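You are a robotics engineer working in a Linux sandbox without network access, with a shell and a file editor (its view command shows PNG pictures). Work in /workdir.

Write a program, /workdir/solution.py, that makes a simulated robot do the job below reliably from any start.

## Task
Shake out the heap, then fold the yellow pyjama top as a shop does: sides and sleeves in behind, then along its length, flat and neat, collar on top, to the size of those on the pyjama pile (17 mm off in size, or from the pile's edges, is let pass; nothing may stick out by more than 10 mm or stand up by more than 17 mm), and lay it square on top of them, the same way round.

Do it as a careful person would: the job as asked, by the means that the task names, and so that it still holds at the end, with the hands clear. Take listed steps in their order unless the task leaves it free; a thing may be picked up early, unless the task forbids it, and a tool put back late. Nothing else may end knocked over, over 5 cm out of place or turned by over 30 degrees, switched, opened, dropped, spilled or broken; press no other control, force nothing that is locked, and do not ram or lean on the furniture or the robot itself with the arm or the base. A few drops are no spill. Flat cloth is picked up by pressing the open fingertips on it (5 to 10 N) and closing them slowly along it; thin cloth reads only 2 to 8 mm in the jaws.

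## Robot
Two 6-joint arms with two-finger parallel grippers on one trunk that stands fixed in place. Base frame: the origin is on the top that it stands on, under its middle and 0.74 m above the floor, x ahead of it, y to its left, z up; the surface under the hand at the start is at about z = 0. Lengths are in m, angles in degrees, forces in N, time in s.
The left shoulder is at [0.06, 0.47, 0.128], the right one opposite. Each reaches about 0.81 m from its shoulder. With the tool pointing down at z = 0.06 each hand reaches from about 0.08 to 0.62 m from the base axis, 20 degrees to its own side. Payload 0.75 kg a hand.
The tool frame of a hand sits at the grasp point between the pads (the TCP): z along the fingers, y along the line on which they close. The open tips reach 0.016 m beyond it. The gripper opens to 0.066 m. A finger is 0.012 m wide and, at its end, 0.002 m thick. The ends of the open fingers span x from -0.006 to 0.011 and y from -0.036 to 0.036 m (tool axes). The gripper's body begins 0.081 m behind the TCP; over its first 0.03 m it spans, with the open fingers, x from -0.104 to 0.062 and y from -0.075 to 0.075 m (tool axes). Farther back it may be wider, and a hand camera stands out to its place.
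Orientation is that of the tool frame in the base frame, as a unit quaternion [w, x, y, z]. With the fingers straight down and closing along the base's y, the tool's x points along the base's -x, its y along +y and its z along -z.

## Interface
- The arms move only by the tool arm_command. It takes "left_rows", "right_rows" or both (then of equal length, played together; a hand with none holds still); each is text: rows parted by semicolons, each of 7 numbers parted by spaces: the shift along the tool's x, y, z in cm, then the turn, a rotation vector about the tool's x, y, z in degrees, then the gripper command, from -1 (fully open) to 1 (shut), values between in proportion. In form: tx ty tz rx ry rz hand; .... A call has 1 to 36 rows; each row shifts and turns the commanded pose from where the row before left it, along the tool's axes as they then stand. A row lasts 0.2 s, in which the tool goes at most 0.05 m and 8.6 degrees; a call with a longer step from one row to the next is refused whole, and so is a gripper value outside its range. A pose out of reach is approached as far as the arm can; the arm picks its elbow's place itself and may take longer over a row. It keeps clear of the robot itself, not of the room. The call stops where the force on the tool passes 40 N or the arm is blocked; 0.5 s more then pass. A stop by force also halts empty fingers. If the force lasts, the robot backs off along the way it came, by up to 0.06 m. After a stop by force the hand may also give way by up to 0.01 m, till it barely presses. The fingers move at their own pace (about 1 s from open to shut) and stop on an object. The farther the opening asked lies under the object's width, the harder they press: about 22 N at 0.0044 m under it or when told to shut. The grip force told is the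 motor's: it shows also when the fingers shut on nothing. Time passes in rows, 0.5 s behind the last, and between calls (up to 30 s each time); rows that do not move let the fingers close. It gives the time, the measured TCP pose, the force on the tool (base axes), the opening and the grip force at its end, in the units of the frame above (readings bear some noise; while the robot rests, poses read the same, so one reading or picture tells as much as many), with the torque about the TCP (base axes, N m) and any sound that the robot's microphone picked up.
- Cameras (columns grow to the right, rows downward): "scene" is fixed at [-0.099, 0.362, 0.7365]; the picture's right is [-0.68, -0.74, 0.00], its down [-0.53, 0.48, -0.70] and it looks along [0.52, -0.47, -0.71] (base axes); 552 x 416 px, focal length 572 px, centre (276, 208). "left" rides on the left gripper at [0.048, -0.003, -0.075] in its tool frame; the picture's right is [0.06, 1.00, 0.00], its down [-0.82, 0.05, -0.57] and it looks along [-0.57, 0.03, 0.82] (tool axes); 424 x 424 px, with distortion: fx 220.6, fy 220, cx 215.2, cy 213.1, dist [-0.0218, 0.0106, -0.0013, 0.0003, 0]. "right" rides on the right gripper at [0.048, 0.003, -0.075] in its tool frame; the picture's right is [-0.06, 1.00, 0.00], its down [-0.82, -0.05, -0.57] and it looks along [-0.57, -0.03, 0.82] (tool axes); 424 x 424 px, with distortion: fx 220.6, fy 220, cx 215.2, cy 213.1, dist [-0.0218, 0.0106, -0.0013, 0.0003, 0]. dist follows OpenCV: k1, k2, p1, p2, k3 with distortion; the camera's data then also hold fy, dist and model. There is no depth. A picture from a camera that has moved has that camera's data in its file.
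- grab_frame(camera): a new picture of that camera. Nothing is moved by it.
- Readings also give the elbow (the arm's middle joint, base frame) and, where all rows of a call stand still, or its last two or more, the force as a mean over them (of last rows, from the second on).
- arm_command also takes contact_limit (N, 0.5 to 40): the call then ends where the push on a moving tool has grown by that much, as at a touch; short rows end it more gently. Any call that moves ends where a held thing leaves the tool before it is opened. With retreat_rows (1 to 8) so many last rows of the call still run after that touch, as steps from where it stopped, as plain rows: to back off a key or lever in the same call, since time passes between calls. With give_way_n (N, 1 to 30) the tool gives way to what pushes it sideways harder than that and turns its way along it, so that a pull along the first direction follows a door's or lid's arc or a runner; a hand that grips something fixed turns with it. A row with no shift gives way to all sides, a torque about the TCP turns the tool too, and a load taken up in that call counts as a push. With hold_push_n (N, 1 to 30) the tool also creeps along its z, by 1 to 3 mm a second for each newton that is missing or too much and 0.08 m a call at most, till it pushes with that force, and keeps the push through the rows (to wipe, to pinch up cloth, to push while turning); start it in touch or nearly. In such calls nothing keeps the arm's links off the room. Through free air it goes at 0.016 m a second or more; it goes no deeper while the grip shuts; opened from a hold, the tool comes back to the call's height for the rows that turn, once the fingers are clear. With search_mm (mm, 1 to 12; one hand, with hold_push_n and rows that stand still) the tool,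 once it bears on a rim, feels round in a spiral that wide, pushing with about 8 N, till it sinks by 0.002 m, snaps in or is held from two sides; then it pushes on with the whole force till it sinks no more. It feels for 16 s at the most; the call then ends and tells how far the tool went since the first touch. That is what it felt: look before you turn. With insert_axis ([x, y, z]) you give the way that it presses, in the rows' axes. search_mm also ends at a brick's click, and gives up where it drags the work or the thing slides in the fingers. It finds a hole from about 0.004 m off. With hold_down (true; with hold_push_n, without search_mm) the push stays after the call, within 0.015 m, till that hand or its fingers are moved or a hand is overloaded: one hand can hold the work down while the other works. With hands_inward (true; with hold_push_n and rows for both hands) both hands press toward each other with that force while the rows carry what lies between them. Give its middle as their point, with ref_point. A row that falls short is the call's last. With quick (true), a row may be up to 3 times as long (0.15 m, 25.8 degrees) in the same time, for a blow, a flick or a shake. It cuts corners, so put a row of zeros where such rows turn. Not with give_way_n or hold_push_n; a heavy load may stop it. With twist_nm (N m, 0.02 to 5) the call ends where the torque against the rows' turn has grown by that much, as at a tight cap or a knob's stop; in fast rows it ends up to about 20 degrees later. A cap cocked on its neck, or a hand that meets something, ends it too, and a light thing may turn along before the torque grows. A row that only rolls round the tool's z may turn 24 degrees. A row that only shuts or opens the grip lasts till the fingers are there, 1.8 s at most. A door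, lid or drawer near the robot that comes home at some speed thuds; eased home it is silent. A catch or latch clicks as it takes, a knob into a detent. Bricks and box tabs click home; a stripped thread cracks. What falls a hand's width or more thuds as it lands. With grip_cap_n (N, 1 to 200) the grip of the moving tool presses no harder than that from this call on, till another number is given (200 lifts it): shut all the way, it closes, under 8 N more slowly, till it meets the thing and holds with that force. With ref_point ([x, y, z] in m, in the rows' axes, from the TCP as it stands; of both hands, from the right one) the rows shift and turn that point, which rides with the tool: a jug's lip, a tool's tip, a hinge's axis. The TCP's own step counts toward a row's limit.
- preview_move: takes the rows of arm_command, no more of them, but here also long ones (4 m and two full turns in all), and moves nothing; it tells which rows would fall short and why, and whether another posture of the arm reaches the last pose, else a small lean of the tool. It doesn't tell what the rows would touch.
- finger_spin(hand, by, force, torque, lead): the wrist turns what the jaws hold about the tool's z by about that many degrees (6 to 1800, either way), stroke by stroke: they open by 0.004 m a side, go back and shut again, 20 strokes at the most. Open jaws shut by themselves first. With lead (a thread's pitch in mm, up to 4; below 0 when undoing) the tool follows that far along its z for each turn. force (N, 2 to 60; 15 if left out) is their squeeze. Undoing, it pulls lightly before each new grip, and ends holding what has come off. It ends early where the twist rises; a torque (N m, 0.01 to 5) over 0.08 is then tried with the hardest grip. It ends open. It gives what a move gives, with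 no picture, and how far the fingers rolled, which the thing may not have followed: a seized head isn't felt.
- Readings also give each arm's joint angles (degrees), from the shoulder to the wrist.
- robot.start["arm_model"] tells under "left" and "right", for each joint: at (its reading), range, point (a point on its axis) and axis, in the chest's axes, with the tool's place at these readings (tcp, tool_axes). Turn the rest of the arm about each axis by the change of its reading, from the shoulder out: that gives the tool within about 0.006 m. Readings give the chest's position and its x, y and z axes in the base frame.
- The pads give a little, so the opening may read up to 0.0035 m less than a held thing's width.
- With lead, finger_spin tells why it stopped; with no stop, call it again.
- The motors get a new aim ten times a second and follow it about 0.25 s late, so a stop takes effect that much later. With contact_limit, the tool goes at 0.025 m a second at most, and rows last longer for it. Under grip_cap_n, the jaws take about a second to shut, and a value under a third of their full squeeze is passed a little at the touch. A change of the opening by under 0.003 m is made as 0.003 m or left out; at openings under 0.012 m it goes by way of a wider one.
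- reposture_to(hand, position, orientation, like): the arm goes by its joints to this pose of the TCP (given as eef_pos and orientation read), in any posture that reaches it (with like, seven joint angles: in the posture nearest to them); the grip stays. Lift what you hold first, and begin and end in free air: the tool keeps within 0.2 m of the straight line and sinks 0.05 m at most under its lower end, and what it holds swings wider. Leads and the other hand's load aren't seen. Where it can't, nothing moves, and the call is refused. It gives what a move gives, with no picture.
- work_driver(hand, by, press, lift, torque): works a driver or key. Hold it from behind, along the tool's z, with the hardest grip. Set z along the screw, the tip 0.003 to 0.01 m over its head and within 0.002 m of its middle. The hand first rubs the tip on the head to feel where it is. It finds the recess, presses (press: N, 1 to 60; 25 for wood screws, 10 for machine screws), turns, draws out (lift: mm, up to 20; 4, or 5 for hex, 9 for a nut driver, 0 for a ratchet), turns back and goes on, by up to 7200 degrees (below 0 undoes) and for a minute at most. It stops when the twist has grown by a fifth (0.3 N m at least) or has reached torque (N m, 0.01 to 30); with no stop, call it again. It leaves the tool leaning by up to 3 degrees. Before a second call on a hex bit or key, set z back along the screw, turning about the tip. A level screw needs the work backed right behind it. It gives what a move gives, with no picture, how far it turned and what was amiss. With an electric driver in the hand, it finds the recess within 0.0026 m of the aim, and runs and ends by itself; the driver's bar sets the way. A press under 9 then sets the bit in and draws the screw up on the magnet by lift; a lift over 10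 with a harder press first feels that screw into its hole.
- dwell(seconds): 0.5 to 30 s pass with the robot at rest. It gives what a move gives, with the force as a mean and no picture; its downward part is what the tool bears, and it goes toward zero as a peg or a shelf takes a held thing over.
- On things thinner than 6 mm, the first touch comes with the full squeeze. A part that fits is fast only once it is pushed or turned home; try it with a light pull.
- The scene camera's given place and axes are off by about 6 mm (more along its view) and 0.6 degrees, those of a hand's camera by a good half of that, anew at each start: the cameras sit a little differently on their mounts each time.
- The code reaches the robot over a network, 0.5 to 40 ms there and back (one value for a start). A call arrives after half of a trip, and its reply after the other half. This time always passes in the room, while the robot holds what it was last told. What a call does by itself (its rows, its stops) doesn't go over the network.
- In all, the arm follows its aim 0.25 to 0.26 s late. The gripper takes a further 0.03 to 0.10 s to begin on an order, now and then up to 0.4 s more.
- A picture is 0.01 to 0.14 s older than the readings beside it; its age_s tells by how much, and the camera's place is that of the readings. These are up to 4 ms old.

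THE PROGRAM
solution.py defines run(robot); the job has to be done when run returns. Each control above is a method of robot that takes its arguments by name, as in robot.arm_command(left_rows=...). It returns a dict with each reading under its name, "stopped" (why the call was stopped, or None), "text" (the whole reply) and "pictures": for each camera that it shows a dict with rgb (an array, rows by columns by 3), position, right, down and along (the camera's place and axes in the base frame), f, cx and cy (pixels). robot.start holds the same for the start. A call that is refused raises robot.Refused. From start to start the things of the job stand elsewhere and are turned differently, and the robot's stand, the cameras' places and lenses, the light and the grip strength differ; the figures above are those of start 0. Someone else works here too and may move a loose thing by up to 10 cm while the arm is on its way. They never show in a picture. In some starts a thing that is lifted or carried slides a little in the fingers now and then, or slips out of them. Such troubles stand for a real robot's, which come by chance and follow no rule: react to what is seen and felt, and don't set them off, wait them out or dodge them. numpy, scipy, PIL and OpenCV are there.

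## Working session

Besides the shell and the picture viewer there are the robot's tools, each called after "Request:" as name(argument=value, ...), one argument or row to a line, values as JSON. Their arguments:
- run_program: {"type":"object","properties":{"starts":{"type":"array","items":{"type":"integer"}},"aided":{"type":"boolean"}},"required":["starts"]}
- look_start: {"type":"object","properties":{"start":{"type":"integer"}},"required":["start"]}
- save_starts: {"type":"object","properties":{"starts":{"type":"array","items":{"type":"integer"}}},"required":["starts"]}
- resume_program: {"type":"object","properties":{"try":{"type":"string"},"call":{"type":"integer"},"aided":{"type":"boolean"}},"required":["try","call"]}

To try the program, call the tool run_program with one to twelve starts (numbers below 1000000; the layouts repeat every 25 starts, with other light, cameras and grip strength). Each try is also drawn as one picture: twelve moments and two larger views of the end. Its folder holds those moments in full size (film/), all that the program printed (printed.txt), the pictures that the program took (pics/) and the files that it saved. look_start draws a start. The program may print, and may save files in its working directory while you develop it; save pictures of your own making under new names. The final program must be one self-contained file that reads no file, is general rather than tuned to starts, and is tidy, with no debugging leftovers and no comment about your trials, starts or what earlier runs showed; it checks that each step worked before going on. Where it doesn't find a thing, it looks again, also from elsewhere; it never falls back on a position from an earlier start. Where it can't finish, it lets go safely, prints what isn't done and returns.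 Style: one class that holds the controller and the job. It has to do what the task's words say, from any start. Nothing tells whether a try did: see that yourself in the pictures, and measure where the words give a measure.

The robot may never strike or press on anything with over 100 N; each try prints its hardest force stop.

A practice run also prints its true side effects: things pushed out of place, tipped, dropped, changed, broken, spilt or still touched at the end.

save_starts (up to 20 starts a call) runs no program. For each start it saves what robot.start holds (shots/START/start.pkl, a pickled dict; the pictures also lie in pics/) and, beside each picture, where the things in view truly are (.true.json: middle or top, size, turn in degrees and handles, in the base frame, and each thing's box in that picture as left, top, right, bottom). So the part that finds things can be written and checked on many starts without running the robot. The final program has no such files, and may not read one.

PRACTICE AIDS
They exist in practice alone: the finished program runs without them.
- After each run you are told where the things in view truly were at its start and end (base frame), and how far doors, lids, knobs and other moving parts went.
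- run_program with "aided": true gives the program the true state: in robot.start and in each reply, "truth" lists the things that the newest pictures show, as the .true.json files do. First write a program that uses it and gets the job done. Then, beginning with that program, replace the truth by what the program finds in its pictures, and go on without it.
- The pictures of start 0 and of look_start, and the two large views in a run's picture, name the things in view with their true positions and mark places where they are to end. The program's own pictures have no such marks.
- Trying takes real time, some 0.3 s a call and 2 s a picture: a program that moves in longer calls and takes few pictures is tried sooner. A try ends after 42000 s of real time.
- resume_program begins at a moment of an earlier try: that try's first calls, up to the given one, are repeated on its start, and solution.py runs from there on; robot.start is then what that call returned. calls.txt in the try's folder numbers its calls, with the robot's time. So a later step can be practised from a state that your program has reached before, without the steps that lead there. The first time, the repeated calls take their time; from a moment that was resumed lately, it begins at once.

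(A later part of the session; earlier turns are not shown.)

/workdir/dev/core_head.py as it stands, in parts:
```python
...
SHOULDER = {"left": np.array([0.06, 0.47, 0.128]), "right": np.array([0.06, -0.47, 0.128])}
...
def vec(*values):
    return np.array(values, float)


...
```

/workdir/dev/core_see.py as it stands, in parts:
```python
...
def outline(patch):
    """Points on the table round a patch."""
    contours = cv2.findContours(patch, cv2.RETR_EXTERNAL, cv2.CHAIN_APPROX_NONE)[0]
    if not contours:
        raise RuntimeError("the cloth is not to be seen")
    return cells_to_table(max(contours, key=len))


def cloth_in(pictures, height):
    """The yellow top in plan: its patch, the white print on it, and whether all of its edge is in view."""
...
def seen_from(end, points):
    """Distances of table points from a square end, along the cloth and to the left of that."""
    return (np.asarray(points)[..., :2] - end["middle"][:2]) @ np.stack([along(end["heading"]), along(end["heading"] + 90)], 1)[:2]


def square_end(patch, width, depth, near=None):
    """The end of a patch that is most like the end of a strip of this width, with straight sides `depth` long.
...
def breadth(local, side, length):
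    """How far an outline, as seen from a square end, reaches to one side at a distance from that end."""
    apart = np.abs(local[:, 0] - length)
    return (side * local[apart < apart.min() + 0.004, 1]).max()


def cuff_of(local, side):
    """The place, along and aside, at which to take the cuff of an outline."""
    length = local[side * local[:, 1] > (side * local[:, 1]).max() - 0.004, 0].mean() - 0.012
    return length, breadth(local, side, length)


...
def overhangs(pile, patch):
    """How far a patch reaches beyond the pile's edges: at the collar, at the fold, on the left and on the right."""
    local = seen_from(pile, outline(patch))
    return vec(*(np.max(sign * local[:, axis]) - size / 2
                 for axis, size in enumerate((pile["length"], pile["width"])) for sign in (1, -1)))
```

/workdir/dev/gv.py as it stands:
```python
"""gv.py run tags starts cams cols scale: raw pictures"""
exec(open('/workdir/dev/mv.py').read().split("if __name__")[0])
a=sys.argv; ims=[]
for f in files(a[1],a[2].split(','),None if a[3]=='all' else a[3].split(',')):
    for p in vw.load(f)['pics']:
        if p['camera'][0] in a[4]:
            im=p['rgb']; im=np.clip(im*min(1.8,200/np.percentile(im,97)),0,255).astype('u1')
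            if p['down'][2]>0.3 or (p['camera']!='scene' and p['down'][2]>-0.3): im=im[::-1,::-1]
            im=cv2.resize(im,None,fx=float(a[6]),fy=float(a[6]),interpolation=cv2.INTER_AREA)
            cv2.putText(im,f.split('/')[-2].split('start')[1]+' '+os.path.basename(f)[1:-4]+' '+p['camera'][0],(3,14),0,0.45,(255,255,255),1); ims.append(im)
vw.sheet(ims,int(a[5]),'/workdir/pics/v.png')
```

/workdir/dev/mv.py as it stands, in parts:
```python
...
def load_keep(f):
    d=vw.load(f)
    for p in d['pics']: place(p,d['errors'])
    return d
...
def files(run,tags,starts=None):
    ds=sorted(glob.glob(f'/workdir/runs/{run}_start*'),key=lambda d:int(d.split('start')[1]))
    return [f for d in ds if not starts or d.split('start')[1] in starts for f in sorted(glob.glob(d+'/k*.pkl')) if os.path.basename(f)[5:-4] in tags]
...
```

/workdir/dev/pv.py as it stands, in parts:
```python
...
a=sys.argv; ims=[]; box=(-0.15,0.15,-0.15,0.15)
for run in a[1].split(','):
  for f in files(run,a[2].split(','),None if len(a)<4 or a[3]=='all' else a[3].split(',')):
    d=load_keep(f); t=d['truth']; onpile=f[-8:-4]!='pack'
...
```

```bash
cd /workdir; cat > /tmp/tk.py <<'E'
exec(open('/workdir/dev/mv.py').read().split("if __name__")[0])
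import re
mm=lambda a:' '.join('%4d'%round(1000*x) for x in np.ravel(a))
for s in (50,53,54,55,57,58,65):
    dd=f'/workdir/runs/026_start{s}'; L=open(dd+'/log.txt').read().split('\n')
    ks=[i for i,l in enumerate(L) if re.search(r'KEEP (\d+) laid',l)]
    d=load_keep(sorted(glob.glob(dd+'/k*_laid.pkl'))[-1]); c,h=d['piles'][True]; pile=dict(middle=vec(*c[:2],0),heading=h+90,length=.229,width=.189)
    tips=lambda line:[np.array(t.split(),float) for t in re.findall(r' [lr] \[([^\]]*)\]',line)]
    T=tips(L[ks[-2]+2]); print(s,'tuck',[(mm(seen_from(pile,t)),mm(t[2])) for t in T], 'reach %.3f'%np.linalg.norm((T[0]-SHOULDER['left'])[:2]), re.findall(r'F\[[^\]]*\]',L[ks[-2]+2]))
    print('   pinches',[(l.split()[-2][0],l.split()[-1],mm(seen_from(pile,tips(L[i-1])[0]))) for i,l in enumerate(L) if 'PINCH draw' in l])
    for f in sorted(glob.glob(dd+'/k*_laid.pkl'))+sorted(glob.glob(dd+'/k*_final.pkl')):
        d=load_keep(f); c,h=d['piles'][True]; pile=dict(middle=vec(*c[:2],0),heading=h+90,length=.229,width=.189); t=d['truth']
        print('   ',f[-9:-4],mm(overhangs(pile,cloth_in(d['pics'],0.056)['patch'])),'centre',mm(seen_from(pile,np.array(t['centre']))),'hem',mm(seen_from(pile,np.array(t['own_corners'][:2]))),'neck',mm(seen_from(pile,np.array(t['neck']))),'pile',c[:2],h,'low',mm(seen_from(pile,np.array(d['piles'][False][0]))))
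E
python3 /tmp/tk.py
```

```text
50 tuck [(' -31  112', '  39'), (' -31  -66', '  45')] reach 0.600 ['F[-2.9, 8.2, 0.1]', 'F[0.2, -2.2, 2.3]']
   pinches [('l', '0.0044', '  53   89'), ('r', '0.0034', '  41  -30')]
    _laid  -38   13   23    1 centre  -47   10 hem   46   36   41  -29 neck   51   21 pile [0.347, -0.161] -76.0 low   13    6
    _laid   -3   -9   20    5 centre  -11    5 hem   87   35   92  -34 neck   93   18 pile [0.347, -0.162] -76.0 low   13    7
    _laid   -3   -9   15    4 centre  -11    6 hem   88   35   92  -35 neck   95   18 pile [0.351, -0.184] -76.0 low   13   14
    final   -4  -13    7   -2 centre  -11    6 hem   87   36   93  -34 neck   95   20 pile [0.382, -0.387] -91.0 low   12    9
53 tuck [(' -41   89', '  36'), (' -37  -64', '  45')] reach 0.672 ['F[-1.9, 8.9, 0.8]', 'F[3.6, 1.4, 1.1]']
   pinches [('l', '0.0029', '  45  101'), ('r', '0.0026', '  44  -22')]
    _laid  -39   16   26  -11 centre  -36   15 hem   56   26   43  -18 neck   65   35 pile [0.217, -0.253] -70.0 low   13    2
    _laid   -7    6   20   -9 centre  -16   12 hem   58   20   46  -18 neck  104   26 pile [0.216, -0.26] -71.0 low   15    4
    _laid  -11    5   16  -12 centre  -18   13 hem   58   20   46  -17 neck  104   25 pile [0.221, -0.267] -71.0 low   13   13
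    final   -3    4   11  -13 centre  -17   13 hem   59   21   46  -16 neck  104   26 pile [0.278, -0.387] -66.0 low   12   10
54 tuck [(' -42   89', '  38'), (' -35 -104', '  32')] reach 0.631 ['F[-9.5, 17.8, 0.9]', 'F[14.0, -14.7, -1.3]']
   pinches [('l', '0.0', '  37  102'), ('l', '0.0', '  31   96'), ('l', '0.0', '  25  106'), ('l', '0.0', '  19   99'), ('l', '0.0', '  44   93'), ('l', '0.0019', '  45   87'), ('r', '0.0026', '  52  -52')]
    _laid  -40   22   30  -12 centre  -37   10 hem   40   19   50  -14 neck   67   10 pile [0.456, -0.132] -59.0 low    8   -1
    _laid  -32   19   41  -14 centre  -34   17 hem   42   23   52  -12 neck   70   39 pile [0.459, -0.15] -62.0 low    8    0
    _laid    1    7   42  -15 centre  -16   19 hem   42   23   54  -12 neck  104   49 pile [0.46, -0.153] -63.0 low    9    1
    _laid    3    9   34  -17 centre  -16   18 hem   43   25   55   -8 neck  104   52 pile [0.455, -0.136] -63.0 low    6  -13
    final    3    5   11  -13 centre  -16   17 hem   44   25   55   -9 neck  105   53 pile [0.451, -0.419] -125.0 low    2    5
55 tuck [(' -37   84', '  35'), (' -32  -96', '  41')] reach 0.618 ['F[-0.1, 1.8, 0.6]', 'F[4.0, -2.4, 1.9]']
   pinches [('l', '0.0072', '  45   52'), ('r', '0.0053', '  46  -65')]
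    _laid  -42   21   13   10 centre  -48   -3 hem   47   13   39  -30 neck   54    9 pile [0.31, -0.193] -76.0 low   13    6
    _laid   -6   -4   14    9 centre  -17   -1 hem   77   13   65  -35 neck   93   11 pile [0.31, -0.193] -76.0 low   13    6
    _laid   -4   -4   13   10 centre  -16   -1 hem   79   13   66  -34 neck   94   11 pile [0.31, -0.189] -77.0 low   13    3
57 tuck [(' -48   84', '  45'), (' -33  -91', '  47')] reach 0.640 ['F[-2.5, 6.0, -0.3]', 'F[0.7, -0.3, -2.5]']
   pinches [('l', '0.0018', '  24   97'), ('r', '0.0034', '  60  -48')]
    _laid  -35   16   19   29 centre  -43  -13 hem  -26   27   15   -1 neck   63   16 pile [0.289, -0.215] -70.0 low   11    3
    _laid   -6    4   12   18 centre  -22   -7 hem   -5   26   18   -4 neck  100   27 pile [0.289, -0.224] -72.0 low   11    5
    _laid   -6    6   12   14 centre  -22   -6 hem   -5   26   19   -3 neck   99   27 pile [0.289, -0.218] -75.0 low    9    0
    final    1    6    5   18 centre  -22   -7 hem   -5   26   19   -4 neck  100   27 pile [0.355, -0.363] -69.0 low    8   -4
58 tuck [(' -56   84', '  34'), (' -43 -104', '  35')] reach 0.650 ['F[-12.7, 26.9, 6.3]', 'F[13.0, -17.9, 0.9]']
   pinches [('l', '0.0057', '  28   64'), ('r', '0.0033', '  40  -53')]
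    _laid  -28   22    0   26 centre  -47  -13 hem   24   23    1  -46 neck   51  -18 pile [0.39, -0.188] -64.0 low    9   -1
    _laid  -21   -3   -3   26 centre  -22  -11 hem   55   21   17  -46 neck   80  -20 pile [0.389, -0.188] -64.0 low    9   -1
    _laid  -27    1   -3   14 centre  -25  -11 hem   53   19   14  -49 neck   78  -25 pile [0.39, -0.186] -66.0 low    7   -6
    final  -26    2   -9   14 centre  -24  -11 hem   54   19   15  -50 neck   79  -24 pile [0.451, -0.417] -95.0 low   11   -6
65 tuck [(' -41   90', '  48'), (' -40  -82', '  43')] reach 0.618 ['F[-4.1, 6.5, 0.5]', 'F[-0.1, -0.7, -1.8]']
   pinches [('l', '0.0', '  37   82'), ('l', '0.0018', '  31   76'), ('r', '0.0047', '  33  -68')]
    _laid  -53   28   19   -2 centre  -46    4 hem   46   21   32  -15 neck   52   13 pile [0.384, -0.162] -70.0 low   11    2
    _laid  -17  -10   10    6 centre   -8   -2 hem   85   22   72  -13 neck   94   16 pile [0.384, -0.164] -71.0 low   12    4
    _laid  -18   -9    9   -5 centre   -8    1 hem   86   21   72  -13 neck   95   17 pile [0.384, -0.164] -71.0 low   12    4
    final  -20   -7    6   -8 centre   -9    0 hem   84   22   71  -13 neck   94   18 pile [0.406, -0.365] -106.0 low   10    1
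```

```bash
cd /workdir; python3 dev/gv.py 026 final 50,54,65 r 4 1.0; cp pics/v.png pics/v1.png; python3 - <<'E'
exec(open('/workdir/dev/mv.py').read().split("if __name__")[0])
for s in (50,54):
  for tag in ('laid','final'):
    d=load_keep(sorted(glob.glob(f'/workdir/runs/026_start{s}/k*_{tag}.pkl'))[-1]); c,h=d['piles'][True]; pile=dict(middle=vec(*c[:2],0),heading=h+90,length=.229,width=.189)
    print(s,tag,[(p['camera'][0],*np.round(1000*seen_from(pile,p['place'])).astype(int).tolist(),int(1000*p['place'][2])) for p in d['pics']])
E
```

```text
50 laid [('l', -44, 219, 272), ('r', -146, -124, 301), ('l', -5, 220, 256), ('r', -117, -141, 294), ('l', 29, 209, 277), ('r', -80, -144, 294)]
50 final [('r', -166, 3, 352), ('r', -67, 113, 371), ('r', -62, -110, 363), ('r', -5, 15, 377)]
54 laid [('l', -9, 210, 272), ('r', -179, -96, 291), ('l', 29, 201, 255), ('r', -154, -121, 289), ('l', 54, 195, 278), ('r', -118, -132, 288)]
54 final [('r', -130, -81, 342), ('r', -112, 59, 359), ('r', 23, -119, 350), ('r', -26, 3, 367)]
```

View /workdir/pics/v.png

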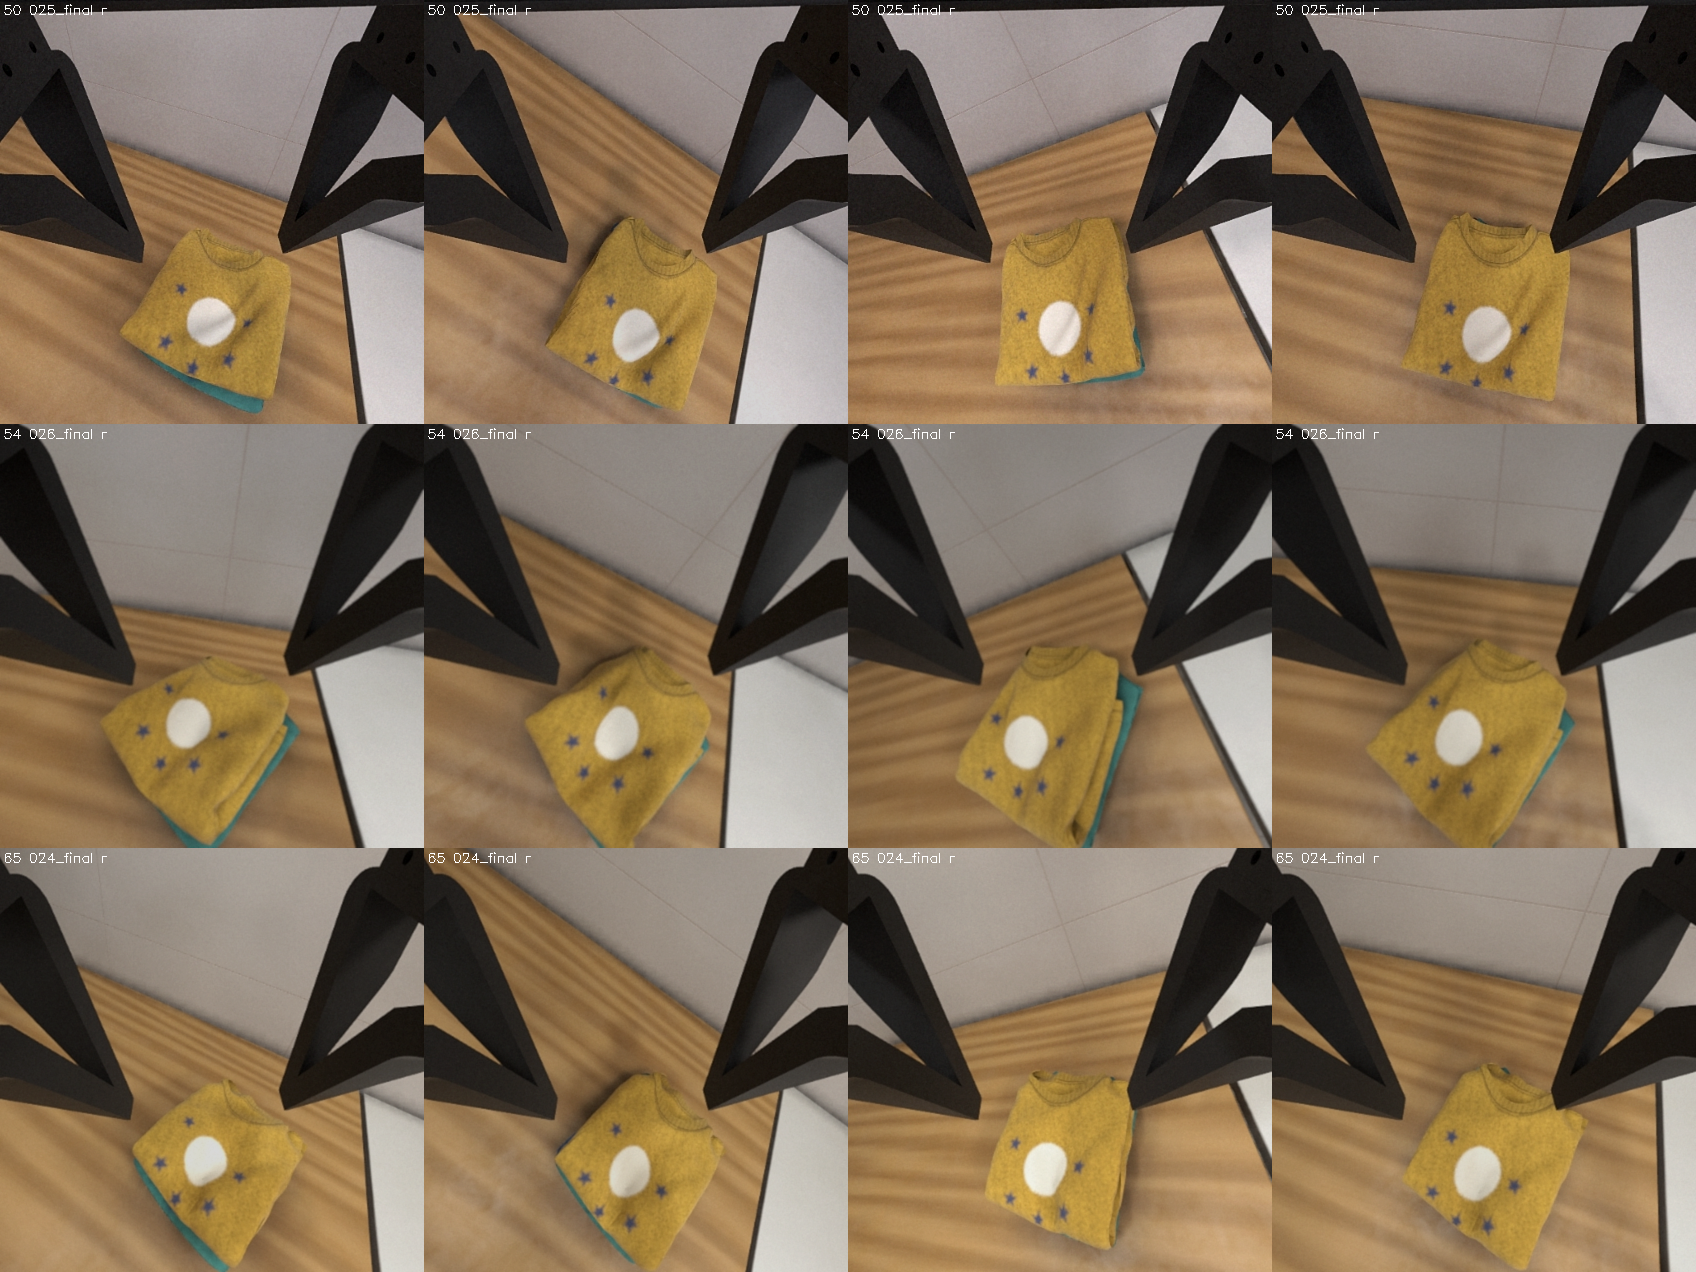

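```bash
cd /workdir; cat > /tmp/sd.py <<'E'
exec(open('/workdir/dev/mv.py').read().split("if __name__")[0])
import re
mm=lambda a:' '.join('%4d'%round(1000*x) for x in np.ravel(a))
for run,S in (('025',(25,27,28,30,32,33,39,40,48)),('026',(50,53,54,55,57))):
  for s in S:
    dd=f'/workdir/runs/{run}_start{s}'; fs=sorted(glob.glob(dd+'/k*.pkl')); tags=[os.path.basename(f)[5:-4] for f in fs]
    k0=tags.index('sides'); k1=tags.index('strip')
    d=load_keep(fs[k0]); top=square_end(cloth_in(d['pics'],0.002)['patch'],0.325,0.22,180)
    print(s,'cuffs',mm([cuff_of(top['local'],1),cuff_of(top['local'],-1)]),'W',mm(top['width']),end=' | ')
    out=[]
    for f in fs[k0:k1+1]:
        d=load_keep(f); t=d['truth']; out.append(mm(seen_from(top,np.array(t['neck']))))
        if f==fs[k0+2]: loc=seen_from(top,outline(cloth_in(d['pics'],0.004)['patch'])); c=mm([cuff_of(loc,1),cuff_of(loc,-1)])
    loc=seen_from(top,outline(cloth_in(d['pics'],0.009)['patch']))
    print('after hems',c,'| neck',' /'.join(out[::2]),'| hem u',mm(loc[np.abs(loc[:,1])<0.04,0].min()))
    print('        L',mm([breadth(loc,1,u) for u in (0.03,0.12,0.2,0.27,0.33,0.38)]),'   R',mm([breadth(loc,-1,u) for u in (0.03,0.12,0.2,0.27,0.33,0.38)]))
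E
python3 /tmp/sd.py
```

```text
25 cuffs  333  251  313  271 W  323 | after hems  287  225  279  233 | neck  435   -8 / 428   -6 / 431   -5 | hem u   -3
        L   71   81   85   85   89   81    R  101  101   95   89   87   87
27 cuffs  304  251  316  241 W  321 | after hems  281  235  281  227 | neck  430    9 / 426    6 / 426    4 | hem u   -1
        L   90   97   92   91   87   78    R   94   99   98   91   89   86
28 cuffs  322  251  329  260 W  325 | after hems  274  214  279  238 | neck  426   -5 / 415  -12 / 415  -11 | hem u    0
        L   86   92   92   92   90   87    R   88   86   82   82   90   89
30 cuffs  305  233  317  229 W  316 | after hems  271  224  281  218 | neck  435    8 / 427    8 / 427    8 | hem u   -5
        L   80   91   90   92   91   91    R   96   97   96   92   93   89
32 cuffs  325  226  328  253 W  326 | after hems  277  213  277  237 | neck  424   -1 / 418   -7 / 418   -8 | hem u    0
        L   92   97   97   95   91   90    R   93   91   91   87   89   90
33 cuffs  325  238  331  240 W  319 | after hems  285  227  280  226 | neck  422    6 / 416    2 / 419    1 | hem u   -2
        L   92  102  100   96   96   87    R   82   90   90   88   90   87
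39 cuffs  330  246  316  244 W  325 | after hems  281  229  280  229 | neck  425    1 / 419   -3 / 419   -2 | hem u   -4
        L   87   97   99   97   98   95    R  101   91   89   84   86   83
40 cuffs  311  263  340  257 W  318 | after hems  278  224  284  229 | neck  424    5 / 419    1 / 419    4 | hem u   -5
        L   84   93   93   91   92   86    R  104   94   93   88   92   90
48 cuffs  323  248  307  248 W  323 | after hems  289  230  280  237 | neck  425   -3 / 418   -5 / 418   -6 | hem u   -4
        L   83   88   88   83   80   77    R   93  100   94   89   90   89
50 cuffs  320  234  297  250 W  328 | after hems  291  220  273  240 | neck  427   -8 / 425  -10 / 425   -9 | hem u    0
        L   82   87   90   94   94   93    R   98   91   84   84   86   85
53 cuffs  309  259  323  240 W  323 | after hems  267  231  264  232 | neck  420   -1 / 405   -9 / 407  -13 | hem u   -6
        L   76   81   77   75   88   90    R   92   87   77   84   96  100
54 cuffs  337  248  322  226 W  331 | after hems  276  214  283  227 | neck  425    1 / 417    0 / 417   -2 | hem u    1
        L   75   79   82   84   92   93    R   89   87   93   92  102  107
55 cuffs  318  259  314  247 W  316 | after hems  270  221  276  227 | neck  430    2 / 426    1 / 428    5 | hem u   -3
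        L   80   82   85   87   89   91    R   90   85   82   79   83   83
57 cuffs  332  252  308  248 W  331 | after hems  265  229  265  237 | neck  425   -2 / 404   -2 / 406   -6 | hem u    1
        L   67   66   65   79   88   94    R   97   96   87   85   92  100
```

```bash
cd /workdir; cat > /tmp/hh.py <<'E'
import sys
src=open('/workdir/dev/pv.py').read().replace("for f in files(run,a[2].split(','),None if len(a)<4 or a[3]=='all' else a[3].split(',')):","for f in [g for s in a[3].split(',') for g in files(run,['laid'],[s])[:1]+files(run,['laid'],[s])[-2:-1]]:")
src=src.replace("    if t:\n","    print(f[-22:],'median %.3f p95 %.3f peak %.3f'%(np.median(H[60:240,75:225]),np.percentile(H[60:240,75:225],95),t['top_z']-z0))\n    if t:\n")
exec(src)
E
python3 /tmp/hh.py 026 laid 50,53,54,55,57,65 4
```

```text
_start50/k021_laid.pkl median 0.025 p95 0.042 peak 0.042
_start50/k023_laid.pkl median 0.027 p95 0.036 peak 0.035
_start53/k021_laid.pkl median 0.028 p95 0.048 peak 0.049
_start53/k023_laid.pkl median 0.029 p95 0.044 peak 0.044
_start54/k020_laid.pkl median 0.026 p95 0.038 peak 0.036
_start54/k024_laid.pkl median 0.028 p95 0.046 peak 0.048
_start55/k020_laid.pkl median 0.030 p95 0.043 peak 0.039
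_start55/k022_laid.pkl median 0.033 p95 0.044 peak 0.040
_start57/k025_laid.pkl median 0.025 p95 0.044 peak 0.046
_start57/k027_laid.pkl median 0.028 p95 0.045 peak 0.046
_start65/k020_laid.pkl median 0.026 p95 0.037 peak 0.040
_start65/k022_laid.pkl median 0.029 p95 0.035 peak 0.036
```

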